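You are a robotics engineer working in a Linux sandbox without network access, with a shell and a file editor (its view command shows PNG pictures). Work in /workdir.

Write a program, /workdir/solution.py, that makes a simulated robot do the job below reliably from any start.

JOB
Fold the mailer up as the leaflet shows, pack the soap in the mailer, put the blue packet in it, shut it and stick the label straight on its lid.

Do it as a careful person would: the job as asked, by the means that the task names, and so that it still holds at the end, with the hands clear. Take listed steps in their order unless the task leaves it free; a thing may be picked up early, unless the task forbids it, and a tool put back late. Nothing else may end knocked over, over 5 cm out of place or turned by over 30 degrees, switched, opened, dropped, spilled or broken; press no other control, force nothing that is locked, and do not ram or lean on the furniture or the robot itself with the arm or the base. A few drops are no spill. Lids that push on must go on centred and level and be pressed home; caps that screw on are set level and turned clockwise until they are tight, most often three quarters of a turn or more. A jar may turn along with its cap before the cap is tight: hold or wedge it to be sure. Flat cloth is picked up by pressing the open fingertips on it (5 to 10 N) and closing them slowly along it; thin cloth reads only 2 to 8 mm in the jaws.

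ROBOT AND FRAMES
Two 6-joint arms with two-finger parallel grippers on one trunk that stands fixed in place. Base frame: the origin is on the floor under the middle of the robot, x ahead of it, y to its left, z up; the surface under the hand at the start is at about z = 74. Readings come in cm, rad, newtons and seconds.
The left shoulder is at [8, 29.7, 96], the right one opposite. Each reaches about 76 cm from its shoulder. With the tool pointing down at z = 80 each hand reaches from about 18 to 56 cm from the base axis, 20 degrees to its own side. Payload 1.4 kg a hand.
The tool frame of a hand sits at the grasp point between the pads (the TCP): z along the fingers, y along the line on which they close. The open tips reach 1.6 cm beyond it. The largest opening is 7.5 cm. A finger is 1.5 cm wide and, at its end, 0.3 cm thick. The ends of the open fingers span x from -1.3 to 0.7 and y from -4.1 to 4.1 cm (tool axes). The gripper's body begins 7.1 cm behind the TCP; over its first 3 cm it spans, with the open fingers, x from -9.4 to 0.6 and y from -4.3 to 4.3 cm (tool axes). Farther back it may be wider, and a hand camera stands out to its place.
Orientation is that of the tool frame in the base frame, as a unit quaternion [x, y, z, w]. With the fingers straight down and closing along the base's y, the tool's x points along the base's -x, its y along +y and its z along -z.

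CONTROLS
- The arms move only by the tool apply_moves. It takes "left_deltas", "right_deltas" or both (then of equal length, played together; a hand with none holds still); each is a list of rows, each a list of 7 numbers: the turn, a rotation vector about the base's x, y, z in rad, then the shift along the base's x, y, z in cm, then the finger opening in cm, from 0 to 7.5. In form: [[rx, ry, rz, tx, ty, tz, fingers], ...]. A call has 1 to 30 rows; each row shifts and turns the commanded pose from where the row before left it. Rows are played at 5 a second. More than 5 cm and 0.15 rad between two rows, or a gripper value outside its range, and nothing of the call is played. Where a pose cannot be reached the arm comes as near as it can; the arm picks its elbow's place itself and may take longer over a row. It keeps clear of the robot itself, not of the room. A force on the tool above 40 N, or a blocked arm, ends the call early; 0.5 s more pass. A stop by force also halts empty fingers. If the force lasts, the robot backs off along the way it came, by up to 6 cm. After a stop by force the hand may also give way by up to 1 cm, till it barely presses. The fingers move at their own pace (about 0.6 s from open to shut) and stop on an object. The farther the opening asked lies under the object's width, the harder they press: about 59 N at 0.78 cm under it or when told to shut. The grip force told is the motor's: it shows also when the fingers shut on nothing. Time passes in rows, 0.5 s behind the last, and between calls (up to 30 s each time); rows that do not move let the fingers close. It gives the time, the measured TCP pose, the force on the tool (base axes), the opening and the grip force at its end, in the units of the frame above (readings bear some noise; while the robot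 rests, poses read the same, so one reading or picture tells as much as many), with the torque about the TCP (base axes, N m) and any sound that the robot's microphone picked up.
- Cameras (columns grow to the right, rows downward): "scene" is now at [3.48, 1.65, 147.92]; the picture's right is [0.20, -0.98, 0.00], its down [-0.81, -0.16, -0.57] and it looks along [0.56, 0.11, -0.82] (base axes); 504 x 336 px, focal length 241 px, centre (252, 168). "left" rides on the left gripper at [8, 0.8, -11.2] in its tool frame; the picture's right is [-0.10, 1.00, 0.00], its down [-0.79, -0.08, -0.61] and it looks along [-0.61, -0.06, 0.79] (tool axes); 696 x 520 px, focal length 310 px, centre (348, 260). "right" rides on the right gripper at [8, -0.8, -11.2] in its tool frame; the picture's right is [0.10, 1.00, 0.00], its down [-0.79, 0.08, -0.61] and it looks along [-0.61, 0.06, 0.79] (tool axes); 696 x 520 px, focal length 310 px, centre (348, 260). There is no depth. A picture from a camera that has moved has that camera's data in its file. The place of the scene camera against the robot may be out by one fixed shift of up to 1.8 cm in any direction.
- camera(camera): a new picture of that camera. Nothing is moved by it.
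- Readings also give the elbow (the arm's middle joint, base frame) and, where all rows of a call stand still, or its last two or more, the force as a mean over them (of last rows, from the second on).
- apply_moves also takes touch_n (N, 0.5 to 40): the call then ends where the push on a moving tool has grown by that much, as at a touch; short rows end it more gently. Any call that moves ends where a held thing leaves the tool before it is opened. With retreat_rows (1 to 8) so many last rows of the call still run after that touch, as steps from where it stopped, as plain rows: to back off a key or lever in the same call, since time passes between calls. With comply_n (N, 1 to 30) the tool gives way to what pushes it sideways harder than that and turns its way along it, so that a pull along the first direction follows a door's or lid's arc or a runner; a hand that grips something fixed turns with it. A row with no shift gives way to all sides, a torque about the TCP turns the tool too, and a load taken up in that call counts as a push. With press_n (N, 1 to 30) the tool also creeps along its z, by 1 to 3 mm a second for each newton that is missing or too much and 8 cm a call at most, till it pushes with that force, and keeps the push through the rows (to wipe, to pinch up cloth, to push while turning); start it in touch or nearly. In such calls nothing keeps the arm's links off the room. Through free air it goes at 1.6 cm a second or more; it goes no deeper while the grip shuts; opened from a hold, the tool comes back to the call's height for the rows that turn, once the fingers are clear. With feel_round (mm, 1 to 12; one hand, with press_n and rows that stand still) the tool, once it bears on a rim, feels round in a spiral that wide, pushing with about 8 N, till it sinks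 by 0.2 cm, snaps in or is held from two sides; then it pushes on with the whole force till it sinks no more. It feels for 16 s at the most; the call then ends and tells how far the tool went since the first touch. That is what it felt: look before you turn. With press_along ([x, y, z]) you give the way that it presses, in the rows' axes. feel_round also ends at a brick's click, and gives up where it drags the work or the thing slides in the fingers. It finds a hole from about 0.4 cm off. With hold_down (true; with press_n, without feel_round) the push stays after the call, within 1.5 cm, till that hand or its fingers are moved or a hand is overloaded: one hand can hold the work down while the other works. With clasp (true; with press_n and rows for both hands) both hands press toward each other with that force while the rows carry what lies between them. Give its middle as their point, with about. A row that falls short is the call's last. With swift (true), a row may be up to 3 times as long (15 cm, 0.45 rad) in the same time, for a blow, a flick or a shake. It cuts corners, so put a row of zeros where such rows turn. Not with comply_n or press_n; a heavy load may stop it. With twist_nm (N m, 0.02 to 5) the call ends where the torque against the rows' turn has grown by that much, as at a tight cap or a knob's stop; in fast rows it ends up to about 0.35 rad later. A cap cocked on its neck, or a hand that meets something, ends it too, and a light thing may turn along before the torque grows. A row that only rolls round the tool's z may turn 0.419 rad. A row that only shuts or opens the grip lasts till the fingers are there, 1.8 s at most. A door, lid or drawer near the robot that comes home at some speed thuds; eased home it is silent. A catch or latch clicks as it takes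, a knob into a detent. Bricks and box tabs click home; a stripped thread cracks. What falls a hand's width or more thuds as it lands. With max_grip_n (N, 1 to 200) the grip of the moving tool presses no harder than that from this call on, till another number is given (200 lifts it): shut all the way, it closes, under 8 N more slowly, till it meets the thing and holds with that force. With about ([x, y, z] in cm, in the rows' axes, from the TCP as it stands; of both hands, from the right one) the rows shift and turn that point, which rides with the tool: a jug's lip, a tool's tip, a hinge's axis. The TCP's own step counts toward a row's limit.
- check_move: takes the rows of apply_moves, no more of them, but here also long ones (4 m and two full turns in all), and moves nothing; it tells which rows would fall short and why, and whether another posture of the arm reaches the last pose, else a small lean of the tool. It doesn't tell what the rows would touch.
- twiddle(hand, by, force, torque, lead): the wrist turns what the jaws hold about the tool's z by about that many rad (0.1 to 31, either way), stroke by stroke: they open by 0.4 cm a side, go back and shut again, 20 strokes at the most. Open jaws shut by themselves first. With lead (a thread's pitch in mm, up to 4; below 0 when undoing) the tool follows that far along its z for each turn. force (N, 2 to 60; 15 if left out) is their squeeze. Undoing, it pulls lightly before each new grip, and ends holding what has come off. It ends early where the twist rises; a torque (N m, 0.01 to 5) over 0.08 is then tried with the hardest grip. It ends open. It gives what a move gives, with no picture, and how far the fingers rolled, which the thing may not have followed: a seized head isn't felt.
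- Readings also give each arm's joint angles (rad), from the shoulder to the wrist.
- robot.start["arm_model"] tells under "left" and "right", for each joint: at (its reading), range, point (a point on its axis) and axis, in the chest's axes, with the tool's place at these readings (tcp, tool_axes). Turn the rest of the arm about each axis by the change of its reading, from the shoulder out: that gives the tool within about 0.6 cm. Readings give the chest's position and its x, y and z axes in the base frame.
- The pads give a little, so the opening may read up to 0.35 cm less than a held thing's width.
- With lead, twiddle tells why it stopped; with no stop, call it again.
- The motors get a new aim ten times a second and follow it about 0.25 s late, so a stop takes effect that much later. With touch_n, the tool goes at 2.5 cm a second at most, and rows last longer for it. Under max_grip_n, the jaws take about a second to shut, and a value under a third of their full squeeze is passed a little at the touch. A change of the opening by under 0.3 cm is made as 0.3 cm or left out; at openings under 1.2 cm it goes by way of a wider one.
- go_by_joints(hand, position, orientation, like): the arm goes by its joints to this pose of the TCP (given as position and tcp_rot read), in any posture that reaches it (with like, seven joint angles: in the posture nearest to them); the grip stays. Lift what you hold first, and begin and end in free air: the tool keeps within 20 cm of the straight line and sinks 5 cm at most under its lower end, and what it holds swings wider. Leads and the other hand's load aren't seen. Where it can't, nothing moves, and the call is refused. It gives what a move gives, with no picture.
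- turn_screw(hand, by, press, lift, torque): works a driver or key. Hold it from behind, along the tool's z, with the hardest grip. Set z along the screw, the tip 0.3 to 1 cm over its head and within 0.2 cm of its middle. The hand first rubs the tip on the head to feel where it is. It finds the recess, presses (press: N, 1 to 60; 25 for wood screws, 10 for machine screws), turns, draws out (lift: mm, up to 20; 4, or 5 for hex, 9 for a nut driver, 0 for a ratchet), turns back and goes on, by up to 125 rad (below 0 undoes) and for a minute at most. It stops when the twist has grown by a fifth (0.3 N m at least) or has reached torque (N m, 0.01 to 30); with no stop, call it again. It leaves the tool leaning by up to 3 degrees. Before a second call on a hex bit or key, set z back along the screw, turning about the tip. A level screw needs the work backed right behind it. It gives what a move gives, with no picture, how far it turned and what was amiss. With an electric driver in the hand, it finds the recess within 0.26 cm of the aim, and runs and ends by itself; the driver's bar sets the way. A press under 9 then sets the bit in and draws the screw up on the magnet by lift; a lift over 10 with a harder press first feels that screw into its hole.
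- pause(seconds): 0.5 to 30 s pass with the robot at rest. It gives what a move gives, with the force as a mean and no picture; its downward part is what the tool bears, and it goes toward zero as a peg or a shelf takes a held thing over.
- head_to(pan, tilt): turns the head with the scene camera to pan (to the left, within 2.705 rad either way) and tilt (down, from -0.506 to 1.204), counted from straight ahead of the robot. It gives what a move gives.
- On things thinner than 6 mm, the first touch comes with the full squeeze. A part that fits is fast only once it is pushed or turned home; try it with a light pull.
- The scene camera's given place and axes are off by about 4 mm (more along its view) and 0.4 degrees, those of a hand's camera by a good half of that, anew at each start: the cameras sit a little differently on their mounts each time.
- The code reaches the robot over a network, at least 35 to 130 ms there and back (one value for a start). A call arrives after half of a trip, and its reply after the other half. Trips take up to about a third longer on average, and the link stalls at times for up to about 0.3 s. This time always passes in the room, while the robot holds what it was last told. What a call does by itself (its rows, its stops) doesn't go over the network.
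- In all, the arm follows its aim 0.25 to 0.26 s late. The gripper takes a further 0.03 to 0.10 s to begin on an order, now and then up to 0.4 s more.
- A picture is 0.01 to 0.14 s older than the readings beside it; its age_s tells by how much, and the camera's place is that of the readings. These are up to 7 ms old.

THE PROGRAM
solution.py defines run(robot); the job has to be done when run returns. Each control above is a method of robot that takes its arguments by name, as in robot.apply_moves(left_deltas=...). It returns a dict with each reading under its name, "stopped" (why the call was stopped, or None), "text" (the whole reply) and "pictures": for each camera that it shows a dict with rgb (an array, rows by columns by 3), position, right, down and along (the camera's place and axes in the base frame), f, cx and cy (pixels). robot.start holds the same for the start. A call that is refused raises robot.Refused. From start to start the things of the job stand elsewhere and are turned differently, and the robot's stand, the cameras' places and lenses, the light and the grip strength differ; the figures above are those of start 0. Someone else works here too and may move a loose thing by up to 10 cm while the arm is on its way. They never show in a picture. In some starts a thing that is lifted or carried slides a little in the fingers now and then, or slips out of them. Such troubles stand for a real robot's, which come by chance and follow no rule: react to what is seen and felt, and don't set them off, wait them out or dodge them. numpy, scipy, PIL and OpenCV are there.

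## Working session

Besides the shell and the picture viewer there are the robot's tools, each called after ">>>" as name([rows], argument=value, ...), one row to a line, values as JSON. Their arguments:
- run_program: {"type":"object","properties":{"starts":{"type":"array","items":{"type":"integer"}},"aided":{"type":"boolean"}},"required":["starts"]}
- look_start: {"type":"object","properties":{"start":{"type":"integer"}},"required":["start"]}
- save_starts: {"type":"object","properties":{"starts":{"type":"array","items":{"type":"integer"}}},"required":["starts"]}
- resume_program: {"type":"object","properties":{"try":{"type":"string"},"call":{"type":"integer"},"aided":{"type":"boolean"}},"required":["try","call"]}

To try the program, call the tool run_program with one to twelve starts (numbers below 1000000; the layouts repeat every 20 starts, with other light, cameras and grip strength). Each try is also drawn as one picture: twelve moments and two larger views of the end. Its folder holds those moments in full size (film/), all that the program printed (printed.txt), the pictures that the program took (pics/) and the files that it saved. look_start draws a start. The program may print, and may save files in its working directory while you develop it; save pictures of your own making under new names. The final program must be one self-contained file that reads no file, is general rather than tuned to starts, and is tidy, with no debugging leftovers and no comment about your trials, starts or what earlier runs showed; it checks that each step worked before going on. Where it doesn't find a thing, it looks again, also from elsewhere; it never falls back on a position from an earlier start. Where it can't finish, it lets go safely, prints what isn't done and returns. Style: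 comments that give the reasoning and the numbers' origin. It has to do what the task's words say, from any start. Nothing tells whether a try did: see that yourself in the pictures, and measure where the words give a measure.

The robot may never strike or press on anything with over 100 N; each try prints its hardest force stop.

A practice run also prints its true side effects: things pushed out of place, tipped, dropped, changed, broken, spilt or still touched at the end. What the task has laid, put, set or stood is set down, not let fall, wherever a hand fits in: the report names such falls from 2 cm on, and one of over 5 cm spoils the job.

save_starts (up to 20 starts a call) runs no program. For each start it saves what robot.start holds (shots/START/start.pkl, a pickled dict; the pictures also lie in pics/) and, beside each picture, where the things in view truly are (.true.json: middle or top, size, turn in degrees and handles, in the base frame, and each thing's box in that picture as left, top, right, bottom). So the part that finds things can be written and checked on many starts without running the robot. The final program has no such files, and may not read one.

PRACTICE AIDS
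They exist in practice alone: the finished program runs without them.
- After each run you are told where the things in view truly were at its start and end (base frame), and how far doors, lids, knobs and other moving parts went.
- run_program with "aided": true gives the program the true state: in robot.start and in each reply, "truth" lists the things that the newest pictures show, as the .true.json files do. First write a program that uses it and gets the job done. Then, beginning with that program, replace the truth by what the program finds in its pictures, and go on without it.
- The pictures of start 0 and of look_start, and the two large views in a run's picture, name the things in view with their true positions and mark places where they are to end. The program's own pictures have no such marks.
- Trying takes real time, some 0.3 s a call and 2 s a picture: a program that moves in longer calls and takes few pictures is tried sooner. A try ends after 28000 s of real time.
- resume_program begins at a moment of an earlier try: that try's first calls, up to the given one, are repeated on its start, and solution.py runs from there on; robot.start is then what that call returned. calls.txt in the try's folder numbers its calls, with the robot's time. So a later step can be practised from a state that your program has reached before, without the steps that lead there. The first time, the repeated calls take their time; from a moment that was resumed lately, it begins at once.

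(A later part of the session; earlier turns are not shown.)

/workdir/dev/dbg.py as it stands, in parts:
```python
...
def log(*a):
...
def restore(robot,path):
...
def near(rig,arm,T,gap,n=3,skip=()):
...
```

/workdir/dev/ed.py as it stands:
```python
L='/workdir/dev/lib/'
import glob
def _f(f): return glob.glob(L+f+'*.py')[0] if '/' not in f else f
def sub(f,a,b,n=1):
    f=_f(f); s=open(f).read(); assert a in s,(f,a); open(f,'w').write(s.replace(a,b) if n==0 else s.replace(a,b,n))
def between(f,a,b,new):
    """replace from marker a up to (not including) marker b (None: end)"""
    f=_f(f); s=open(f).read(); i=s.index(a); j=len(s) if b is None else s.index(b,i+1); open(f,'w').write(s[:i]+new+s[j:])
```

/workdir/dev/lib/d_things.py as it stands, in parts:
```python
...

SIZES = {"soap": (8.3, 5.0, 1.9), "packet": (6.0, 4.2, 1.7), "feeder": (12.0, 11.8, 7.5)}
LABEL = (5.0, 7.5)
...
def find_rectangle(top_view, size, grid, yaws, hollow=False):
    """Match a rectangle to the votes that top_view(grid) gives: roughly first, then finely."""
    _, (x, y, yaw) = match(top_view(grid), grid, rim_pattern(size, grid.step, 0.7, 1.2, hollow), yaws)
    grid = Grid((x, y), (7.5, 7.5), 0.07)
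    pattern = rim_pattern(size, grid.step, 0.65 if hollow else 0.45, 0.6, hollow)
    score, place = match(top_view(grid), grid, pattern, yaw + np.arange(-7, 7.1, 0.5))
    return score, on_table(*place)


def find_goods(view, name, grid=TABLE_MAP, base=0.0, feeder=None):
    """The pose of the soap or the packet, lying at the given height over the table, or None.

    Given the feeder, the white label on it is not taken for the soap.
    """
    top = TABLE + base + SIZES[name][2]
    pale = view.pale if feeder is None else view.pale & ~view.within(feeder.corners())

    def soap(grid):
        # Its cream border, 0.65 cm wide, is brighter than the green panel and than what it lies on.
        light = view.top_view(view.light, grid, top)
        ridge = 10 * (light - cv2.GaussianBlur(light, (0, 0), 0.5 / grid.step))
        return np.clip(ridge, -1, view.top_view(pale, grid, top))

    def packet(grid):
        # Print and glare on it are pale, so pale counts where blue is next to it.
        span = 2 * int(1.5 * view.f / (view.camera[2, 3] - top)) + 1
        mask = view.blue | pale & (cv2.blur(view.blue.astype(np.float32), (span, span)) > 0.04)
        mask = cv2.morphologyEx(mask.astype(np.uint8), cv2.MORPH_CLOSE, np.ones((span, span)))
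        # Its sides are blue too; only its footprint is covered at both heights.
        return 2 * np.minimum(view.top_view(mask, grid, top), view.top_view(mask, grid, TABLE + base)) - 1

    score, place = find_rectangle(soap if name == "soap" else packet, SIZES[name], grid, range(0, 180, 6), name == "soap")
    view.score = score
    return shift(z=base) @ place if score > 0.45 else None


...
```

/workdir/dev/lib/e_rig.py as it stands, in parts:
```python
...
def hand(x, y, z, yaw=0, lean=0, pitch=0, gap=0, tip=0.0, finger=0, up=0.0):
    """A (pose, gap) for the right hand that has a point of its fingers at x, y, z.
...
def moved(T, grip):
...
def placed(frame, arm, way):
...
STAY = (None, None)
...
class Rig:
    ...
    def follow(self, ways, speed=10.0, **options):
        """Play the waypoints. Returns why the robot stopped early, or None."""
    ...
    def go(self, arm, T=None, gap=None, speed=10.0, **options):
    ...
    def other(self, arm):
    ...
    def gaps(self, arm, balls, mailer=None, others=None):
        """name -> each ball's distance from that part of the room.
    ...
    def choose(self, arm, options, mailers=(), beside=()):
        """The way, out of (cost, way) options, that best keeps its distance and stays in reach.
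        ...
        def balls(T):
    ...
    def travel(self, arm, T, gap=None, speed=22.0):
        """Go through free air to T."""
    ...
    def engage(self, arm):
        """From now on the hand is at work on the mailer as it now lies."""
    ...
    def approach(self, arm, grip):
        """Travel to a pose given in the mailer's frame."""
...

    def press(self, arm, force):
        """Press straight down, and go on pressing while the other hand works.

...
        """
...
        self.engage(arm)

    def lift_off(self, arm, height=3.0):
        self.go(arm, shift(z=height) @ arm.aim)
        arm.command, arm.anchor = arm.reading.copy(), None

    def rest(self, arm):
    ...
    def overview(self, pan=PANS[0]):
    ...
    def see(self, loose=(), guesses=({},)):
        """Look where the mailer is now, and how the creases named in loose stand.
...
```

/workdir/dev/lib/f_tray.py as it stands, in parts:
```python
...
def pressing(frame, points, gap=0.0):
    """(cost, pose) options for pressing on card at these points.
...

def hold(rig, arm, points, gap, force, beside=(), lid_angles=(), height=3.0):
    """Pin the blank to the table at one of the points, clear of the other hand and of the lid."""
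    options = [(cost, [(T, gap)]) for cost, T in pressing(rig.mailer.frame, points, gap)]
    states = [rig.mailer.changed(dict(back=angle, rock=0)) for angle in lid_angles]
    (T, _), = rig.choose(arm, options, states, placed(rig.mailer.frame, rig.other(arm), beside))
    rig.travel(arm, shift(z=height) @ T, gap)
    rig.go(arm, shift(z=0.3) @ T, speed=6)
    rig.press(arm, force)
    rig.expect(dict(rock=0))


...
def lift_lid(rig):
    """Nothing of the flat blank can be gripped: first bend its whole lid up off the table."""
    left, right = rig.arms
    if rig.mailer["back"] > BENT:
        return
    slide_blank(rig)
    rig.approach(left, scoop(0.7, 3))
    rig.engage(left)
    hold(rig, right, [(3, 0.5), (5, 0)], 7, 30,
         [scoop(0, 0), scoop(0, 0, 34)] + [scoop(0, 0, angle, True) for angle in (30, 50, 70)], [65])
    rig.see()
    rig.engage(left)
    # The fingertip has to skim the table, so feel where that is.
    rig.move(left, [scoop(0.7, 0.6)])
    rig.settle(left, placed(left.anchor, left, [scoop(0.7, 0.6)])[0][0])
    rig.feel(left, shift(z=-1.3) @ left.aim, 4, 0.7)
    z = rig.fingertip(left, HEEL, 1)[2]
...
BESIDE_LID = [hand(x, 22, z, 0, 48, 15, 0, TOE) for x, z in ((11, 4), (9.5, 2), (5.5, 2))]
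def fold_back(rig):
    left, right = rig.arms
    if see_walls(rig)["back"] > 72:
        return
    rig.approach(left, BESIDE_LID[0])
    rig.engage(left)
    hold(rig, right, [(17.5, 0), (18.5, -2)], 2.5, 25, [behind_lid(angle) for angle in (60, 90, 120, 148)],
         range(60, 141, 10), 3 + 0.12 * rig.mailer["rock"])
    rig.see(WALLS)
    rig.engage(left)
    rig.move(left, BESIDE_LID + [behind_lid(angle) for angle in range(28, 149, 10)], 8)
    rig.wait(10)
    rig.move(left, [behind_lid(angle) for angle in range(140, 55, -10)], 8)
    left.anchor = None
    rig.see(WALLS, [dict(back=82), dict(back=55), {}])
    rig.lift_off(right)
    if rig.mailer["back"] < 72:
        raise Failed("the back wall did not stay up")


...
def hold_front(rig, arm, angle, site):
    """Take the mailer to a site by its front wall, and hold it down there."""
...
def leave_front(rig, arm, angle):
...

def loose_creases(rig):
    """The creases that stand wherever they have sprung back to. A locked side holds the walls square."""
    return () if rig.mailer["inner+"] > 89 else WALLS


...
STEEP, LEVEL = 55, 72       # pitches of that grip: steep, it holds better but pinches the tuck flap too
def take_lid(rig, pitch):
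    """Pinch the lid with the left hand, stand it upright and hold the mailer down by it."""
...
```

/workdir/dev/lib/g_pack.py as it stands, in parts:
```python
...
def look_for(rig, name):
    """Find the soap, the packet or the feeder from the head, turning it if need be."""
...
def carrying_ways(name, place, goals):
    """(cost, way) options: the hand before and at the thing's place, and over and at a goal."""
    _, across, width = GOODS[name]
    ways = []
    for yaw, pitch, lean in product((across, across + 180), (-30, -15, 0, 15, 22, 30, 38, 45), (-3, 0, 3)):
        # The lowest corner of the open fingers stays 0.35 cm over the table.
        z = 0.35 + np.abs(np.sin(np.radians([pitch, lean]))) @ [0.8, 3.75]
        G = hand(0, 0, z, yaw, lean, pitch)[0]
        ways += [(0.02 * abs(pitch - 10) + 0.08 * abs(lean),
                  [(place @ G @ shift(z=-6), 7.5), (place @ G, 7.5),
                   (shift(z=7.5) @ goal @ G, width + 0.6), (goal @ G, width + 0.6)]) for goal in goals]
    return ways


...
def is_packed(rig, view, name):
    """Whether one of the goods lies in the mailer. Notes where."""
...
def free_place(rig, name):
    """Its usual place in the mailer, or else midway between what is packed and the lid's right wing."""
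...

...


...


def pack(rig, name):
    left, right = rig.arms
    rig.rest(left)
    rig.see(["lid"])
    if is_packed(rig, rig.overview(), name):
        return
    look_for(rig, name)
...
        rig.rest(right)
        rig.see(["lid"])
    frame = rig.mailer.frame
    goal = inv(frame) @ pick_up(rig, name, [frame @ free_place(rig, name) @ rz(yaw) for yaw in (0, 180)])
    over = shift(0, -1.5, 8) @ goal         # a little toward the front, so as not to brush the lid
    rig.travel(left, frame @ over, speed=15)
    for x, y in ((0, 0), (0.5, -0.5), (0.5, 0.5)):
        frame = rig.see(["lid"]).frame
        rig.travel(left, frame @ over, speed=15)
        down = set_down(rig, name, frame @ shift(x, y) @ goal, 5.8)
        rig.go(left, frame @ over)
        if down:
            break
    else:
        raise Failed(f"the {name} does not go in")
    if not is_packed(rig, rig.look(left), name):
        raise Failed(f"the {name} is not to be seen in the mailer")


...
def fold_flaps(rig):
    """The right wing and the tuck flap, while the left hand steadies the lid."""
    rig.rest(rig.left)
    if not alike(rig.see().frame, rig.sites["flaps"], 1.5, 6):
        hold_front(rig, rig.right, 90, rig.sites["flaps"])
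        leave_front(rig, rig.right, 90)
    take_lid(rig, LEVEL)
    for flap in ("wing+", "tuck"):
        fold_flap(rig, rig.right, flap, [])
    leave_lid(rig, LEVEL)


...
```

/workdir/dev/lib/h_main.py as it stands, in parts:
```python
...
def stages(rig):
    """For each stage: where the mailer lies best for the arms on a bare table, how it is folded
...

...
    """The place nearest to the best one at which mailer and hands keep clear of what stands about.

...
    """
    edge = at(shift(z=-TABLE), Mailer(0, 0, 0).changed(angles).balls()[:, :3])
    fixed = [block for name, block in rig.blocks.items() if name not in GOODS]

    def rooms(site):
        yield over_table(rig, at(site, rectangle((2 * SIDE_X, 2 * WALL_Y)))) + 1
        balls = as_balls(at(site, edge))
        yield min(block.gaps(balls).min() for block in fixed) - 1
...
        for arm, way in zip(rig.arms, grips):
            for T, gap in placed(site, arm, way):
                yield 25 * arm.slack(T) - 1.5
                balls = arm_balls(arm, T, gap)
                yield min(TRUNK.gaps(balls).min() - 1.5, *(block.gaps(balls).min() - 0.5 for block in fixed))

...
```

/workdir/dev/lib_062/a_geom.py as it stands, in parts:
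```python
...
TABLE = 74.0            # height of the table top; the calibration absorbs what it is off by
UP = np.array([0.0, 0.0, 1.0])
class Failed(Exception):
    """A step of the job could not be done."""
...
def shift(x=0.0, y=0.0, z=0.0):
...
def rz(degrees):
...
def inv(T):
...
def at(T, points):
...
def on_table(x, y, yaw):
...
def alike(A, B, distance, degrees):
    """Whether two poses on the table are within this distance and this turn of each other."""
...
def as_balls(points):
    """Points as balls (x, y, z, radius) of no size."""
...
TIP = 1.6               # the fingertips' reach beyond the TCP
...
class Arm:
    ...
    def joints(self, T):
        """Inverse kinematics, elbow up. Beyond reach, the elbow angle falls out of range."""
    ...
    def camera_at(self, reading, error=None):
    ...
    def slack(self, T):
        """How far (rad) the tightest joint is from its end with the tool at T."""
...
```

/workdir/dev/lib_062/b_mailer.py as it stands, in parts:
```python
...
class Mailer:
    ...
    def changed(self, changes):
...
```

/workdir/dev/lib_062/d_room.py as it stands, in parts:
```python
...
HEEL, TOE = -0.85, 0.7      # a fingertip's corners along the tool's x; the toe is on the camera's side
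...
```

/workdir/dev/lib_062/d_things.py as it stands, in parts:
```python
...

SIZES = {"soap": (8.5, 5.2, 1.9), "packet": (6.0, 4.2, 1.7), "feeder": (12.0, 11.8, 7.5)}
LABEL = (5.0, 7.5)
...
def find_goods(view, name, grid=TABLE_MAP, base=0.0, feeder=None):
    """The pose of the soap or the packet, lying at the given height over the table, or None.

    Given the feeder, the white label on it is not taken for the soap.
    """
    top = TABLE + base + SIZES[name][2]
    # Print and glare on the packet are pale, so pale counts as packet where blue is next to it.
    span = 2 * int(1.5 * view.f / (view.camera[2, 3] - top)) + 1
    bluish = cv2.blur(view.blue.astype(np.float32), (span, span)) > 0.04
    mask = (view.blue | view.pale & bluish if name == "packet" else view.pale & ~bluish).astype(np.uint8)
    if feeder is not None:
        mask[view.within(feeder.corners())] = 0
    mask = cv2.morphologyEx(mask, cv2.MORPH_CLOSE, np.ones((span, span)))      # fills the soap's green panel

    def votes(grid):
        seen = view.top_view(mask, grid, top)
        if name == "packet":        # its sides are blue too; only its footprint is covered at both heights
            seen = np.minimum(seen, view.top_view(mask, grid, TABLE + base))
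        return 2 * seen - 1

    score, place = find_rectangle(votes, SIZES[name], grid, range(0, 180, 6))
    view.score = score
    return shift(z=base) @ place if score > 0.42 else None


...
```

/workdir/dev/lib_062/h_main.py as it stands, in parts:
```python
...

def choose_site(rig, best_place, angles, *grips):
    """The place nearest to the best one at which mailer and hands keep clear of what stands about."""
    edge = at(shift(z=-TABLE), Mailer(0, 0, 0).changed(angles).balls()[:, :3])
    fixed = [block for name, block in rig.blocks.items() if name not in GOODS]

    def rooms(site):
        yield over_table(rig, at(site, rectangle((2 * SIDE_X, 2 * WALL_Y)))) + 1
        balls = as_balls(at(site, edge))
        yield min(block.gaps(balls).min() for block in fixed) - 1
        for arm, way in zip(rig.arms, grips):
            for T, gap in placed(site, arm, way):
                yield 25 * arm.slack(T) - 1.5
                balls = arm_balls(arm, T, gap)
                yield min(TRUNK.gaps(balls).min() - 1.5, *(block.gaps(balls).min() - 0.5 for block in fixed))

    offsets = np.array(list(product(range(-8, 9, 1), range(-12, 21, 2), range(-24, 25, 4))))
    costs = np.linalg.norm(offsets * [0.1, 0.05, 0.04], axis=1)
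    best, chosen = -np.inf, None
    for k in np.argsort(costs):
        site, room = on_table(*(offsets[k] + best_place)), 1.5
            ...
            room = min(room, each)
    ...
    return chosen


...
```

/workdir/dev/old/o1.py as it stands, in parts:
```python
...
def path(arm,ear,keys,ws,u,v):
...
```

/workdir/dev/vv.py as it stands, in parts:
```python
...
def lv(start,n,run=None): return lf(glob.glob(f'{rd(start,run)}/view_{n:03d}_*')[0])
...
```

```bash
cd /workdir && cat > /tmp/e.py <<'EOF'
import sys; sys.path.insert(0,'/workdir/dev')
from ed import *
sub('d_t','"soap": (8.5, 5.2, 1.9)','"soap": (8.3, 5.0, 1.9)')
sub('d_t','0.6 if hollow else 0.45','0.65 if hollow else 0.45')
sub('d_t','border, 0.6 cm wide','border, 0.65 cm wide')
sub('d_t','if score > 0.42 else None','if score > 0.45 else None')
between('e_','    def press(self','    def lift_off','''    def press(self, arm, force):
        """Press straight down, and go on pressing while the other hand works.

        The hand creeps the faster the more force is missing, so it lands under a small one.
        """
        for part in np.unique(np.minimum([8, 18, force], force)):
            if self.follow({arm: [STAY] * 6}, press_n=float(part), press_along=[0, 0, -1], hold_down=True):
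                raise Failed(f"the {arm.name} hand was stopped as it pressed")
        self.engage(arm)

''')
sub('h_','''def choose_site(rig, best_place, angles, *grips):
    """The place nearest to the best one at which mailer and hands keep clear of what stands about."""
''','''def choose_site(rig, best_place, angles, *grips, goods=()):
    """The place nearest to the best one at which mailer and hands keep clear of what stands about.

    Round the given goods, it leaves room for a hand.
    """
''')
sub('h_','''        yield min(block.gaps(balls).min() for block in fixed) - 1
''','''        yield min(block.gaps(balls).min() for block in fixed) - 1
        yield from (room_round(rig, name, rig.mailer.moved(site)) - ELBOW_ROOM for name in goods)
''')
sub('g_','''def pack(rig, name):
    left = rig.left
    rig.rest(left)
    frame = rig.see(["lid"]).frame
    if is_packed(rig, rig.overview(), name):
        return
    look_for(rig, name)
''','''ELBOW_ROOM = 6      # what the open hand needs beside the thing that it picks up


def room_round(rig, name, mailer):
    """How far one of the goods is from the mailer, as seen from above."""
    return rig.blocks[name].gaps(as_balls(mailer.balls()[:, :3] * [1, 1, 0] + TABLE * UP)).min()


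def pack(rig, name):
    left, right = rig.arms
    rig.rest(left)
    rig.see(["lid"])
    if is_packed(rig, rig.overview(), name):
        return
    look_for(rig, name)
    if room_round(rig, name, rig.mailer) < ELBOW_ROOM:
        hold_front(rig, right, 90, choose_site(rig, *stages(rig)["pack"], goods=[name]))
        leave_front(rig, right, 90)
        rig.rest(right)
        rig.see(["lid"])
    frame = rig.mailer.frame
''')
EOF
python3 /tmp/e.py && dev/rs 62:63:9b 62:77:3 62:76:8 TRIES=2 "PATCH=lambda rig: globals().update(UNTIL=3 if rig.mailer['back']<60 else 10)"
```

```text
062_start63 366
062_start77 126
062_start76 295
```

>>> resume_program(try="062_start63", call=366, aided=true)

```text
start 63: the program ran to its end; ended at 746 s after 30 calls; force stops 0; side effects: none; picture: runs/067_start63/film.png
truly, at the start (base frame, cm): mailer middle [37.1, 0.1, 74.1], turned -84.0 degrees; soap middle [57.1, 25.3, 74.9], turned -99.0 degrees; mailer inside top [37.5, 0.1, 74.3], turned -84.0 degrees; blue packet middle [35.8, 36.7, 74.8], turned -66.0 degrees; label middle [54.3, -26.1, 81.5], turned -86.0 degrees; mailer left inner wall middle [35.2, 17.9, 74.1], turned to -0.0 degrees (shut 90.0, open 0.0); mailer left wall top middle [35.5, 15.0, 74.1], turned to -0.0 degrees (shut 90.0, open 0.0); mailer left outer wall middle [35.8, 12.0, 74.1], turned to -0.0 degrees (shut 90.0, open 0.0); mailer left front ear middle [28.3, 10.4, 74.1], turned to -0.0 degrees (shut 90.0, open 0.0); mailer left back ear middle [43.5, 12.1, 74.1], turned to 0.0 degrees (shut 90.0, open 0.0); mailer left lid wing middle [51.4, 11.8, 74.1], turned to 0.0 degrees (shut 90.0, open 0.0); mailer front wall middle [29.3, -0.7, 74.1], turned to 0.0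 degrees (shut 90.0, open 0.0); mailer back wall middle [44.8, 0.9, 74.1], turned to -0.0 degrees (shut 90.0, open 0.0); mailer lid middle [52.4, 1.8, 74.1], turned to -0.0 degrees (shut 90.0, open 0.0); bottle cap middle [38.7, -80.5, 75.1], turned 90.0 degrees; label feeder middle [58.8, -25.8, 77.7], turned -86.0 degrees
truly, at the end (base frame, cm): mailer middle [38.7, -1.9, 74.1], turned -52.0 degrees; soap middle [37.4, 0.2, 75.2], turned 128.0 degrees; mailer inside top [39.0, -1.6, 74.3], turned -52.0 degrees; blue packet middle [31.4, 22.0, 74.8], turned -85.0 degrees; label middle [54.3, -26.1, 81.5], turned -86.0 degrees; folded red t-shirt middle [41.9, 55.5, 77.1], turned -89.0 degrees; folded red t-shirt middle [42.2, 55.9, 75.0], turned -91.0 degrees
truly, parts that move: mailer left inner wall turns from 90 (shut) to 0 (open) degrees: -0 at the start, -0 to 110.3 on the way, 99 at the end; mailer left wall top turns from 90 (shut) to 0 (open) degrees: -0 at the start, -0 to 99.5 on the way, 80.1 at the end; mailer left outer wall turns from 90 (shut) to 0 (open) degrees: -0 at the start, -0 to 90.5 on the way, 89.5 at the end; mailer left front ear turns from 90 (shut) to 0 (open) degrees: -0 at the start, -12.5 to 145.8 on the way, 89.4 at the end; mailer left back ear turns from 90 (shut) to 0 (open) degrees: 0 at the start, -1.1 to 138.1 on the way, 89.4 at the end; mailer left lid wing turns from 90 (shut) to 0 (open) degrees: 0 at the start, 0 to 0 on the way, 0 at the end; mailer front wall turns from 90 (shut) to 0 (open) degrees: 0 at the start, 0 to 142.4 on the way, 90 at the end; mailer back wall turns from 90 (shut) to 0 (open) degrees: -0 at the start, -0 to 120.7 on the way, 89.5 at the end
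```

>>> resume_program(try="062_start77", call=126, aided=true)

```text
start 77: the program ran to its end; ended at 358 s after 33 calls; force stops 0; side effects: none; picture: runs/068_start77/film.png
truly, at the start (base frame, cm): mailer middle [29.0, 12.3, 74.1], turned -71.0 degrees; soap middle [48.9, 42.1, 74.9], turned -27.0 degrees; mailer inside top [29.4, 12.4, 74.3], turned -71.0 degrees; blue packet middle [38.9, 35.6, 74.8], turned -82.0 degrees; label middle [36.7, -18.0, 81.5], turned -58.0 degrees; mailer right front ear middle [25.4, -0.8, 74.1], turned to -0.0 degrees (shut 90.0, open 0.0); mailer right outer wall middle [32.9, 0.9, 74.1], turned to -0.0 degrees (shut 90.0, open 0.0); mailer right wall top middle [33.8, -1.9, 74.1], turned to -0.0 degrees (shut 90.0, open 0.0); mailer right inner wall middle [34.8, -4.7, 74.1], turned to 0.0 degrees (shut 90.0, open 0.0); mailer front wall middle [21.6, 9.8, 74.1], turned to 0.0 degrees (shut 90.0, open 0.0); mailer right back ear middle [39.9, 4.1, 74.1], turned to 0.0 degrees (shut 90.0, open 0.0); label feeder middle [40.6, -15.6, 77.7], turned -58.0 degrees; mailer left back ear middle [32.7, 25.3, 74.1], turned to 0.0 degrees (shut 90.0, open 0.0); mailer left wall top middle [24.2, 26.5, 74.1], turned to -0.0 degrees (shut 90.0, open 0.0); mailer left outer wall middle [25.2, 23.6, 74.1], turned to -0.0 degrees (shut 90.0, open 0.0); mailer left inner wall middle [23.3, 29.2, 74.1], turned to -0.0 degrees (shut 90.0, open 0.0)
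truly, at the end (base frame, cm): mailer middle [21.4, 14.4, 74.1], turned -94.0 degrees; soap middle [29.1, 45.5, 74.9], turned -45.0 degrees; mailer inside top [21.8, 14.4, 74.3], turned -94.0 degrees; blue packet middle [39.1, 51.5, 74.8], turned -135.0 degrees; label middle [36.7, -18.0, 81.5], turned -58.0 degrees; mailer right back ear middle [25.8, 2.8, 76.7], turned to -1.2 degrees (shut 90.0, open 0.0); mailer right inner wall middle [20.1, -3.5, 74.2], turned to 0.2 degrees (shut 90.0, open 0.0); mailer left lid wing middle [27.1, 24.1, 84.5], turned to 1.2 degrees (shut 90.0, open 0.0); mailer right wall top middle [20.3, -0.6, 74.2], turned to -0.2 degrees (shut 90.0, open 0.0); mailer right lid wing middle [26.2, 4.0, 84.5], turned to -11.5 degrees (shut 90.0, open 0.0); mailer right outer wall middle [20.5, 2.4, 74.2], turned to 0.0 degrees (shut 90.0, open 0.0); mailer tuck flap middle [26.4, 14.0, 91.7], turned to -1.3 degrees (shut 90.0, open 0.0); mailer lid middle [26.5, 14.0, 84.4], turned to 1.6 degrees (shut 90.0, open 0.0); mailer left back ear middle [27.3, 25.2, 76.7], turned to -1.2 degrees (shut 90.0, open 0.0); label feeder middle [40.6, -15.6, 77.7], turned -58.0 degrees; mailer right front ear middle [15.1, 3.6, 76.6], turned to -1.2 degrees (shut 90.0, open 0.0)
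truly, parts that move: mailer right front ear turns from 90 (shut) to 0 (open) degrees: -0 at the start, -11 to -0 on the way, -1.2 at the end; mailer right outer wall turns from 90 (shut) to 0 (open) degrees: -0 at the start, -0.6 to 1 on the way, 0 at the end; mailer right wall top turns from 90 (shut) to 0 (open) degrees: -0 at the start, -0.2 to 0.1 on the way, -0.2 at the end; mailer right inner wall turns from 90 (shut) to 0 (open) degrees: 0 at the start, 0 to 0.4 on the way, 0.2 at the end; mailer front wall turns from 90 (shut) to 0 (open) degrees: 0 at the start, 0 to 141.7 on the way, 83.9 at the end; mailer right back ear turns from 90 (shut) to 0 (open) degrees: 0 at the start, -8.6 to 0 on the way, -1.2 at the end; mailer left back ear turns from 90 (shut) to 0 (open) degrees: 0 at the start, -1.2 to 0 on the way, -1.2 at the end; mailer left wall top turns from 90 (shut) to 0 (open) degrees: -0 at the start, -0 to -0 on the way, 0 at the end
```

```bash
cd /workdir; dev/lg 63 9 150; dev/lg 63 10 250 | tail -3; dev/lg 77 3 150
```

```text
STEP 9 packing the blue packet call 366 t=690 real=0
   SEE pack:3 367s x=39.7(+0.5) y=4.2(-0.3) yaw=-52(-0.2) lid=-1 mis=0.013 0s | x=39.2 y=4.5 yaw=-52 soap=37.8,6.5,75.2,128,0 packet=31.4,22,74.8,-85,
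   FIND goods packet 368s 0.02 None |
   FIND goods packet 369s 0.79 [32.2 21.8 95.5] |
   SEE take_front:2 370s x=39.7(+0.5) y=4.2(-0.3) yaw=-52(-0.3) mis=0.013 0s |
699 take_front:6 travel R | rim+=80 fe+=89 front=89 inner+=99 side+=90 be+=89 back=89 rim-=80
   SEE take_front:2 373s,374r x=39.4(+0.2) y=4.3(-0.2) yaw=-52(+0.4) mis=0.009 0s |
702 take_front:8 go R | fe-=89 inner-=99
706 take_front:9 pinch R g0.26 | x=38.8
707 hold_front:4 move R g0.26 |
708 hold_front:5 carry R g0.26 | y=-1.9 soap=37.4,0.2,75.3,128,0
709 hold_front:6 move R g0.26 |
   SEE pack:11 385s x=39.2(+0.5) y=-2.1(-0.2) yaw=-53(-0.5) lid=-1 mis=0.008 0s |
   !! left trunk -0.1 pick_up:10 travel
724 pick_up:10 travel L | be-=89 side-=90
   FIND goods packet 387l 0.89 [31.9 22.1 95. ] |
!! TROUBLE 9 no room for the left hand ['<lambda>', 'pack', 'pick_up', 'draw_near', 'choose'] x=38.8 y=-1.9 yaw=-52.0 back=89 be+=89 be-=89 front=89 f
STEP 9 packing the blue packet call 389 t=733 real=37
   SEE pack:3 390s x=39.2(+0.5) y=-2.1(-0.2) yaw=-53(-0.5) lid=-1 mis=0.008 0s |
   FIND goods packet 391s 0.02 None |
   FIND goods packet 392s 0.79 [32.2 21.8 95.5] |
   !! left trunk -0.1 pick_up:10 travel
   FIND goods packet 394l 0.89 [31.8 22.  95. ] |
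!! TROUBLE 9 no room for the left hand ['<lambda>', 'pack', 'pick_up', 'draw_near', 'choose'] x=38.8 y=-1.9 yaw=-52.0 back=89 be+=89 be-=89 front=89 f
GAVE UP
STEP 3 folding the back wall call 126 t=265 real=0
   SEE see_walls:2 127s,128r x=28.6(-1.4) y=13.4(+0.2) yaw=-86(-0.4) front=82(-3) back=22(-1) rock=22(-2) mis=0.000 1s | x=30.0 y=13.2 yaw=-86 tilt=24
272 hold:5 travel R | feeder=40.6,-15.6,77.7,-58,0
274 hold:6 go R | x=29.5 tilt=1 z=0.1
276 hold:7 press R F-2,-1,6 |
278 hold:7 press R e-0.3,-0.4,-0.5 F-6,-7,29 |
279 hold:7 press R e-0.4,-0.3,-0.4 F-4,-6,26 |
   SEE fold_back:8 135s x=28.5(-1.0) y=13.2(+0.0) yaw=-86(-0.5) front=77(-7) back=24 mis=0.000 0s |
288 fold_back:10 move L e1.2,0.1,0.0 | x=25.7 y=13.7 yaw=-73 back=117
302 fold_back:12 move L | back=65
   SEE fold_back:14 140s x=24.5(-1.0) y=13.8(+0.1) yaw=-73(-0.6) front=73 back=65(+0) mis=0.001 0s |
304 fold_back:15 lift_off R e-0.3,-0.3,-1.2 |
!! TROUBLE 3 the back wall did not stay up ['fold_back'] x=25.7 y=13.7 yaw=-72.9 back=65 front=84
306 let_go:21 rest L e0.4,0.1,-0.2 |
STEP 3 folding the back wall call 144 t=314 real=59
   SEE see_walls:2 145s x=24.5(-1.0) y=13.7(+0.1) yaw=-73(-0.2) front=73 back=65 rock=0(+0) mis=0.001 0s |
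331 hold:7 press R F-1,-1,6 |
332 hold:7 press R e-0.0,0.0,-0.4 F-2,-5,21 |
334 hold:7 press R e-0.0,-0.0,-0.4 F-5,-8,27 |
   SEE fold_back:8 153s x=24.5(-1.1) y=13.8(+0.2) yaw=-73(-0.3) front=73(-11) back=65 mis=0.001 0s |
   !! left trunk -0.1 fold_back:10 move
342 fold_back:10 move L e1.1,-0.2,0.4 F4,7,24 | tuck=-14 be+=-5 back=140
353 fold_back:11 wait | lid=-2 be+=-9 tuck=-6
357 fold_back:12 move L | be+=-1 wing+=-15 back=132 lid=2
   SEE fold_back:14 158s x=24.4(-1.1) y=13.9(+0.3) yaw=-73(-0.5) front=73 back=111(-21) mis=0.002 0s |
358 fold_back:15 lift_off R e-0.1,-0.0,-1.0 | x=21.4 y=14.4 yaw=-94 wing+=-12 tuck=-1
DONE x=21.4 y=14.4 yaw=-94.0 back=132 front=84 wing+=-12
UNTIL call 159
END 358.4 real 109
```

```bash
cd /workdir && cat > /tmp/a.py <<'EOF'
import sys; sys.path.insert(0,'/workdir/dev')
from vv import *
class Rb: start={}; Refused=Exception
rig=restore(Rb,'/workdir/runs/067_start63/keep_9b.pkl')
frame=rig.mailer.frame; rig.blocks.pop('packet',0); place=on_table(31.9,22.1,95)
W=carrying_ways('packet',place,[frame@free_place(rig,'packet')@rz(y) for y in(0,180)])
keys=[(y,p,l,g) for y,p,l in product((0,180),(-30,-15,0,15,22,30,38,45),(-3,0,3)) for g in(0,180)]
for k,(c,w) in zip(keys,W):
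    if k[2]==0 and min(rig.left.slack(T) for T,_ in w)>0: print(k,' | '.join(near(rig,rig.left,T,g,1,('table','floor')) for T,g in w))
EOF
python3 /tmp/a.py; python3 dev/vv.py 77:68 135 140 s600 h32
```

```text
(180, 15, 0, 0) slack 0.60 trunk:-1.0@9,14 wing-:5.2@-7,7 | slack 0.58 trunk:-0.2@9,14 wing-:5.2@-5,7 | slack 0.63 lid:-0.6@-0,7 tuck:-0.6@-0,7 wing+:-0.1@-4,6 | slack 0.79 lid:-0.8@-0,7 wing+:-0.7@-5,7 back:-0.1@-0,5
(180, 22, 0, 0) slack 0.46 trunk:-3.6@9,14 wing-:5.4@-7,7 | slack 0.46 trunk:-1.5@9,14 wing-:5.2@-7,7 | slack 0.88 lid:-0.7@-0,7 tuck:-0.6@-2,7 wing+:0.3@-5,6 | slack 1.04 lid:-0.8@-0,7 wing+:-0.7@-7,7 back:-0.1@-0,5
(180, 30, 0, 0) slack 0.31 trunk:-5.7@9,14 wing-:6.2@-7,7 | slack 0.32 trunk:-2.5@9,14 wing-:5.3@-7,7 | slack 1.15 lid:-0.7@-0,7 tuck:-0.6@-2,7 wing+:0.7@-5,6 | slack 1.25 lid:-0.8@-0,7 back:-0.1@-0,5 wing+:0.1@-7,7
(180, 38, 0, 0) slack 0.16 trunk:-6.2@9,14 wing-:7.4@-7,7 | slack 0.20 trunk:-1.3@9,14 wing-:5.6@-7,7 | slack 1.30 lid:-0.7@-0,7 tuck:-0.6@-2,7 wing+:1.5@-7,7 | slack 1.24 lid:-0.8@-0,7 rim-:-0.7@9,14 side-:-0.7@9,14
(180, 45, 0, 0) slack 0.05 trunk:-5.0@6,15 wing-:8.7@-7,7 | slack 0.10 trunk:-0.4@6,15 wing-:6.0@-7,7 | slack 1.14 lid:-0.7@-0,7 tuck:-0.6@-3,7 wing-:2.6@9,14 | slack 1.09 side-:-0.8@9,14 lid:-0.8@-0,7 rim-:-0.6@9,14
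```

View /workdir/v/a.png

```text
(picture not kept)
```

```bash
cd /workdir && python3 - <<'EOF'
import glob,re
for d in sorted(glob.glob('runs/05[7-9]*')+glob.glob('runs/06*')):
    try: L=open(d+'/log.txt').read()
    except: continue
    m=re.search(r'STEP 3.*?(?=STEP|\Z)',L,re.S)
    if not m: continue
    s=m[0]; y=re.findall(r'SEE fold_back\S+ \S+ x=(\S+?)\(\S+ y=(\S+?)\(\S+ yaw=(-?\d+)',s)
    p=re.findall(r'press R(.*?)\|',s); f=re.findall(r'fold_back:10 move L(.*)',s)
    print(d[5:].replace('start',''),y[0] if y else '',y[-1][2] if y else '',p[-1:] and p[-1],f and f[0][:70])
EOF
dev/lg 77 0 300 062 | grep SITES
```

```text
057_21 ('29.6', '13.1', '-90') -90  e-0.2,-0.0,-0.7 F1,-4,27   | be+=-1 lid=4 back=82
057_22 ('33.7', '5.1', '-95') -95  F2,-2,24   | be+=-1 lid=4 back=82
057_23 ('34.6', '4.8', '-99') -99  e-0.2,-0.1,-0.4 F2,-2,24   | be+=-1 lid=1 back=82
057_34 ('32.6', '4.7', '-95') -94  e-0.4,-0.2,-0.6 F1,-1,24   | be+=-1 lid=4 be-=-1 back=82
058_24 ('34.6', '9.6', '-99') -98  e-0.4,-0.1,-0.5 F1,-2,25   | be+=-1 lid=3 be-=-1 back=82
058_25   [] []
058_29 ('31.4', '8.8', '-94') -94  e-0.1,0.0,-0.6 F-1,-3,26   | be+=-1 lid=4 back=82
058_31 ('32.7', '7.1', '-94') -94  e-0.4,-0.0,-0.5 F1,-3,27   | be+=-1 lid=1 back=82
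060_40 ('34.7', '5.0', '-99') -99  e-0.3,-0.0,-0.6 F0,-2,26   e0.5,-0.3,0.2 | x=35.2 lid=16 be+=-3
060_46   [] []
060_47 ('33.7', '7.2', '-99') -99  e-0.3,-0.1,-0.5 F-0,-4,28   | lid=16 be+=-3
060_48 ('29.7', '-5.1', '-91') -91  e-0.3,-0.2,-0.4 F-0,-1,28   F1,2,4 | lid=17 be+=-4
060_50 ('34.5', '4.7', '-99') -99  e-0.3,-0.1,-0.5 F1,-4,24   e0.4,-0.2,-0.1 F1,0,5 | lid=17 be+=-3
060_55 ('32.8', '17.1', '-99') -99  e-0.2,-0.1,-0.4 F-0,-5,26   e0.4,-0.3,0.1 F1,0,4 | lid=14 be+=-3 back=138
060_57 ('29.5', '13.2', '-86') -86  e-0.2,-0.2,-0.7 F-0,-1,24   F1,1,4 | lid=18 be+=-4
060_58 ('31.8', '5.1', '-95') -94  e-0.2,-0.0,-0.5 F1,-2,26   e0.4,-0.1,0.3 | lid=14 be+=-3 back=138
060_59 ('33.5', '5.1', '-98') -98  e-0.5,-0.0,-0.4 F1,-2,23   e0.3,-0.3,0.5 | lid=14 be+=-3
062_61 ('30.7', '9.4', '-91') -90  e-0.3,-0.1,-0.6 F2,-2,25   e0.4,-0.2,0.1 F1,1,5 | lid=17 be+=-4
062_62 ('33.7', '5.4', '-99') -98  e-0.2,-0.1,-0.4 F2,-3,26   F4,-1,3 | lid=16 be+=-4
062_63 ('33.5', '5.2', '-99') -99  e-0.3,-0.0,-0.4 F2,-4,25   e0.5,-0.2,0.1 F3,-1,5 | lid=15 be+=-3
062_64 ('33.6', '7.2', '-95') -95  e-0.3,-0.0,-0.6 F0,-3,25   e0.4,-0.3,0.5 | lid=14 be+=-3 back=138
062_65 ('33.6', '4.9', '-99') -99  e-0.5,-0.1,-0.3 F2,-4,26   F1,-0,4 | lid=17 be+=-4
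062_68 ('29.6', '-5.0', '-91') -91  e-0.3,0.0,-0.4 F2,-1,26   e0.1,-0.2,0.4 F1,-0,4 | lid=16 be+=-4
062_72 ('33.7', '4.8', '-99') -99  e-0.4,-0.1,-0.4 F2,-3,24   F3,-0,4 | lid=14 be+=-3
062_73 ('33.6', '5.5', '-99') -98  e-0.3,0.0,-0.5 F2,-2,25   e0.4,-0.1,0.2 F2,-0,4 | lid=17 be+=-4
062_76 ('32.4', '-0.8', '-99') -98  e-0.4,-0.1,-0.4 F2,-3,25   e0.4,-0.2,0.2 F2,-1,6 | lid=15 be+=-3
062_77 ('28.3', '12.9', '-87') -63  F-3,-4,13   | x=22.4 y=12.0 yaw=-63 lid=5 back=90
062_78 ('31.7', '5.3', '-95') -95  e0.0,0.1,-0.5 F-1,-3,26   F2,0,4 | lid=15 be+=-3 back=138 be-=-3
065_70 ('33.2', '4.5', '-99') -99  e-0.1,0.0,-0.4 F0,-4,27   F2,-1,4 | lid=13 be+=-3
066_78 ('31.7', '5.2', '-95') -95  e-0.2,-0.2,-0.5 F-0,-4,27   e0.4,-0.3,-0.1 | lid=17 be+=-3 back=138 be-=-3
068_77 ('28.5', '13.2', '-86') -73  e-0.4,-0.3,-0.4 F-4,-6,26   e1.2,0.1,0.0 | x=25.7 y=13.7 yaw=-73 back=117
SITES lift=30,15,-52 walls=28,13,-87 ears-=38,16,-90 ears+=45,16,-106 side+=37,18,-70 side-=39,6,-90 pack=39,8,-52 flaps=31,4,-86 wing=37,10,-94 shut=38,10,-90
```

```bash
cd /workdir && cat > /tmp/a.py <<'EOF'
import sys; sys.path.insert(0,'/workdir/dev')
from vv import *
class Rb: start={}; Refused=Exception
rig=restore(Rb,'/workdir/runs/062_start77/keep_3.pkl')
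v=lv(77,135,62); T=v.camera@inv(rig.right.camera_at(rig.right.reading))@rig.right.here
rig.mailer=v.m
print(inv(v.m.frame)@T, at(inv(v.m.frame)@T,[[TOE,1.25,TIP],[TOE,-1.25,TIP]])); print(near(rig,rig.right,T,2.5,6)); print(rig.right.error, rig.right.joints(T))
EOF
python3 /tmp/a.py; python3 dev/vv.py 77:62 135 141 s600 h32
```

```text
[[ 0.78 -0.5  -0.38 18.52]
 [-0.45 -0.87  0.21 -1.97]
 [-0.44  0.01 -0.9   2.04]
 [ 0.    0.    0.    1.  ]] [[17.83 -3.02  0.31]
 [19.08 -0.86  0.29]]
slack 0.67 inner+:0.1@1,0 table:0.4@1,0 rim+:1.4@-1,0 trunk:1.8@9,14 side+:2.1@-1,0 fe+:3.2@-3,4
[-0.34  0.63 -0.25  4.55 -0.34 -2.6   0.53 -0.14 -0.13  0.12 -0.07  0.61 -0.03  0.03 -0.  ] [ 0.82  0.4   2.37 -0.06  1.44 -0.26]
```

View /workdir/v/a.png

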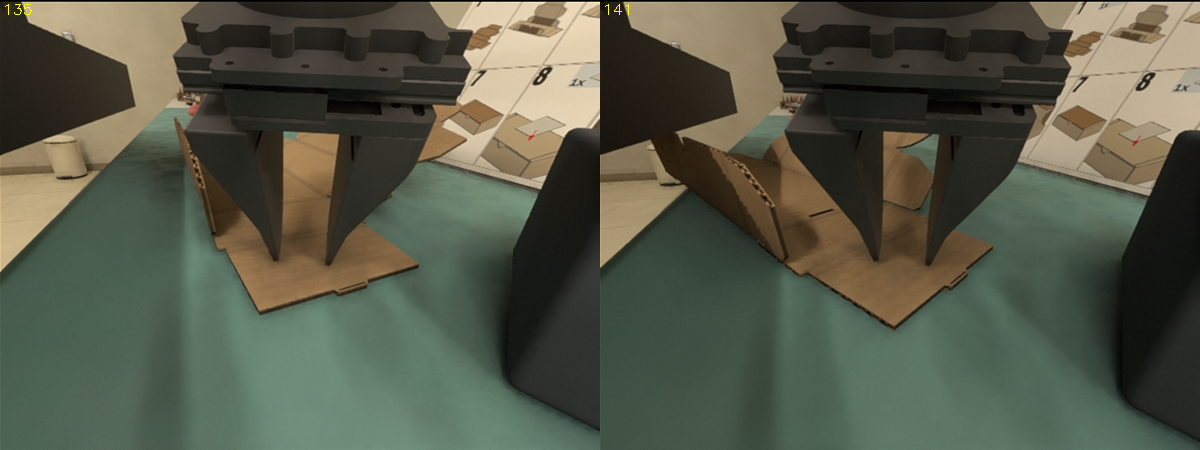

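```bash
cd /workdir && cat > /tmp/e.py <<'EOF'
import sys; sys.path.insert(0,'/workdir/dev')
from ed import *
between('f_','def hold(rig','    rig.go(arm, shift(z=0.3) @ T, speed=6)','''def hold(rig, arm, points, gaps, force, beside=(), lid_angles=(), height=3.0):
    """Pin the blank to the table at one of the points, clear of the other hand and of the lid.

    The wider the fingers' gap, the better they keep the blank from turning.
    """
    options = [(1.5 * cost + 0.3 * (max(gaps) - gap), [(T, gap)])
               for gap in gaps for cost, T in pressing(rig.mailer.frame, points, gap)]
    states = [rig.mailer.changed(dict(back=angle, rock=0)) for angle in lid_angles]
    (T, gap), = rig.choose(arm, options, states, placed(rig.mailer.frame, rig.other(arm), beside))
    rig.travel(arm, shift(z=height) @ T, gap)
''')
sub('f_','[(3, 0.5), (5, 0)], 7, 30','[(3, 0.5), (5, 0)], [7], 30')
sub('f_','''    rig.approach(left, BESIDE_LID[0])
''','''    if rig.mailer["rock"] < 3:      # else it has not been pushed about yet
        fetch(rig, rig.sites["walls"], 84)
    rig.approach(left, BESIDE_LID[0])
''')
sub('f_','[(17.5, 0), (18.5, -2)], 2.5, 25','[(17.5, 0), (17.5, -1.5)], [4.5, 2.5], 25')
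sub('f_','''def loose_creases(rig):''','''def fetch(rig, site, angle=90):
    """Have the right hand bring the mailer to a site, unless it lies there. angle is the front wall's."""
    if not alike(rig.mailer.frame, site, 1.5, 6):
        hold_front(rig, rig.right, angle, site)
        leave_front(rig, rig.right, angle)
        rig.rest(rig.right)
        rig.see(loose_creases(rig))


def loose_creases(rig):''')
between('g_','        hold_front(rig, right, 90, choose_site','    frame = rig.mailer.frame\n    goal','''        fetch(rig, choose_site(rig, *stages(rig)["pack"], goods=[name]))
''')
sub('g_','''    left, right = rig.arms
    rig.rest(left)
    rig.see(["lid"])''','''    left = rig.left
    rig.rest(left)
    rig.see(["lid"])''')
between('g_','    if not alike(rig.see().frame, rig.sites["flaps"]','    take_lid(rig, LEVEL)','''    rig.see()
    fetch(rig, rig.sites["flaps"])
''')
sub('g_','(-30, -15, 0, 15, 22, 30, 38, 45)','(-30, -15, 0, 8, 15, 22, 30, 38, 45)')
EOF
python3 /tmp/e.py && dev/rs 62:77:3 68:77:3b TRIES=2 UNTIL=3; cat > /tmp/a.py <<'EOF'
import sys; sys.path.insert(0,'/workdir/dev')
from vv import *
class Rb: start={}; Refused=Exception
rig=restore(Rb,'/workdir/runs/062_start63/keep_9b.pkl')
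frame=rig.mailer.frame; rig.blocks={'feeder':rig.blocks['feeder']}; name=sys.argv[1]; rig.packed={}
print(name,'y:',list(range(14,63,8)))
for x in range(20,60,6):
    row=[]
    for y in range(14,63,8):
        s=''
        for yaw in range(0,180,30):
            try: rig.choose(rig.left,carrying_ways(name,on_table(x,y,yaw),[frame@free_place(rig,name)@rz(a) for a in(0,180)])); s+='.'
            except Failed: s+='X'
        row.append(s)
    print(x,*row)
EOF
(python3 /tmp/a.py soap > /tmp/s.txt &  python3 /tmp/a.py packet > /tmp/p.txt; wait); cat /tmp/s.txt /tmp/p.txt
```

```text
062_start77 126
068_start77 144
soap y: [14, 22, 30, 38, 46, 54, 62]
20 XXXXXX XXXXXX XXXXXX XXXXXX ..X... ...... ......
26 X..... .....X ...... ...... ...... ...... ......
32 X....X ...... ...... ...... ...... ...... ......
38 X..XXX ...... ...... ...... ...... ...... ......
44 .X..XX ...... ...... ...... ...... ...... ......
50 .X.... ...... ...... ...... ...... ...... ......
56 ...... ...... ...... ...... ...... ....X. ....X.
packet y: [14, 22, 30, 38, 46, 54, 62]
20 XXXXXX XXXXXX XXXXXX XXXXXX ....XX ...... ......
26 ..XX.. ..XXX. ..XXX. ...XX. ....X. ...... ......
32 ..XX.. ...... ...... ...... ...... ...... ......
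38 XXXX.X ...... ...... ...... ...... ...... ......
44 .XX.X. ....X. ...... ...... ...... ...... ......
50 ....X. ...... ...... ...... ...... ...... ......
56 ...... ...... ...... ...... ...... .X.... .X....
```

>>> resume_program(try="068_start77", call=144, aided=true)

```text
start 77: the program ran to its end; ended at 315 s after 4 calls; force stops 0; side effects: none; picture: runs/069_start77/film.png
truly, at the start (base frame, cm): mailer middle [29.0, 12.3, 74.1], turned -71.0 degrees; soap middle [48.9, 42.1, 74.9], turned -27.0 degrees; mailer inside top [29.4, 12.4, 74.3], turned -71.0 degrees; blue packet middle [38.9, 35.6, 74.8], turned -82.0 degrees; label middle [36.7, -18.0, 81.5], turned -58.0 degrees; mailer right front ear middle [25.4, -0.8, 74.1], turned to -0.0 degrees (shut 90.0, open 0.0); mailer right outer wall middle [32.9, 0.9, 74.1], turned to -0.0 degrees (shut 90.0, open 0.0); mailer right wall top middle [33.8, -1.9, 74.1], turned to -0.0 degrees (shut 90.0, open 0.0); mailer right inner wall middle [34.8, -4.7, 74.1], turned to 0.0 degrees (shut 90.0, open 0.0); mailer front wall middle [21.6, 9.8, 74.1], turned to 0.0 degrees (shut 90.0, open 0.0); mailer right back ear middle [39.9, 4.1, 74.1], turned to 0.0 degrees (shut 90.0, open 0.0); label feeder middle [40.6, -15.6, 77.7], turned -58.0 degrees; mailer left back ear middle [32.7, 25.3, 74.1], turned to 0.0 degrees (shut 90.0, open 0.0); mailer left wall top middle [24.2, 26.5, 74.1], turned to -0.0 degrees (shut 90.0, open 0.0); mailer left outer wall middle [25.2, 23.6, 74.1], turned to -0.0 degrees (shut 90.0, open 0.0); mailer left inner wall middle [23.3, 29.2, 74.1], turned to -0.0 degrees (shut 90.0, open 0.0)
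truly, at the end (base frame, cm): mailer middle [25.6, 13.6, 74.2], turned -73.0 degrees; soap middle [29.1, 45.5, 74.9], turned -45.0 degrees; mailer inside top [25.9, 13.7, 74.3], turned -73.0 degrees; blue packet middle [39.1, 51.5, 74.8], turned -135.0 degrees; label middle [36.7, -18.0, 81.5], turned -58.0 degrees; bottle cap middle [33.7, -65.5, 75.1], turned 90.0 degrees; folded red t-shirt middle [36.9, 70.5, 77.1], turned -89.0 degrees; mailer left lid wing middle [31.6, 26.1, 83.6], turned to 0.0 degrees (shut 90.0, open 0.0); mailer left inner wall middle [20.2, 30.7, 74.2], turned to 0.0 degrees (shut 90.0, open 0.0); folded red t-shirt middle [37.2, 71.0, 75.0], turned -91.0 degrees; refill bottle middle [42.7, -71.5, 80.9], turned 4.0 degrees; mailer left wall top middle [21.1, 27.9, 74.2], turned to 0.0 degrees (shut 90.0, open 0.0); mailer left back ear middle [28.1, 26.2, 76.4], turned to 0.0 degrees (shut 90.0, open 0.0); mailer left outer wall middle [22.0, 25.1, 74.2], turned to 0.1 degrees (shut 90.0, open 0.0); mailer tuck flap middle [37.4, 17.3, 90.2], turned to 1.2 degrees (shut 90.0, open 0.0); refill bottle middle [51.2, -71.5, 80.9], turned 51.0 degrees
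truly, parts that move: mailer right front ear turns from 90 (shut) to 0 (open) degrees: -0 at the start, -1.2 to -0 on the way, -1.2 at the end; mailer right outer wall turns from 90 (shut) to 0 (open) degrees: -0 at the start, -0.6 to 0.4 on the way, -0.1 at the end; mailer right wall top turns from 90 (shut) to 0 (open) degrees: -0 at the start, -0.1 to 0.1 on the way, -0.1 at the end; mailer right inner wall turns from 90 (shut) to 0 (open) degrees: 0 at the start, 0 to 0.4 on the way, 0.2 at the end; mailer front wall turns from 90 (shut) to 0 (open) degrees: 0 at the start, 0 to 84.3 on the way, 83.9 at the end; mailer right back ear turns from 90 (shut) to 0 (open) degrees: 0 at the start, 0 to 0 on the way, 0 at the end; mailer left back ear turns from 90 (shut) to 0 (open) degrees: 0 at the start, 0 to 0 on the way, 0 at the end; mailer left wall top turns from 90 (shut) to 0 (open) degrees: -0 at the start, -0 to -0 on the way, 0 at the end
```

```bash
cd /workdir; dev/lg 77 3 150
```

```text
STEP 3 folding the back wall call 144 t=314 real=0
   SEE see_walls:2 145s x=24.5(-1.0) y=13.7(+0.1) yaw=-73(-0.1) front=73 back=65 rock=0(+0) mis=0.001 0s | x=25.6 y=13.6 yaw=-73 soap=29.1,45.5,74.9,-
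   SEE take_front:2 146s x=24.5(-1.0) y=13.7(+0.1) yaw=-73(-0.2) front=73 back=65 mis=0.001 0s |
!! TROUBLE 3 no room for the right hand ['fold_back', 'fetch', 'hold_front', 'take_front', 'choose'] x=25.6 y=13.6 yaw=-72.8
STEP 3 folding the back wall call 146 t=314 real=1
   SEE see_walls:2 147s x=24.5(-1.0) y=13.7(+0.1) yaw=-73(-0.2) front=73 back=65 rock=-0(+0) mis=0.001 0s |
   SEE take_front:2 148s x=24.5(-1.0) y=13.7(+0.1) yaw=-73(-0.2) front=73 back=65 mis=0.001 0s |
!! TROUBLE 3 no room for the right hand ['fold_back', 'fetch', 'hold_front', 'take_front', 'choose'] x=25.6 y=13.6 yaw=-72.8
GAVE UP
```

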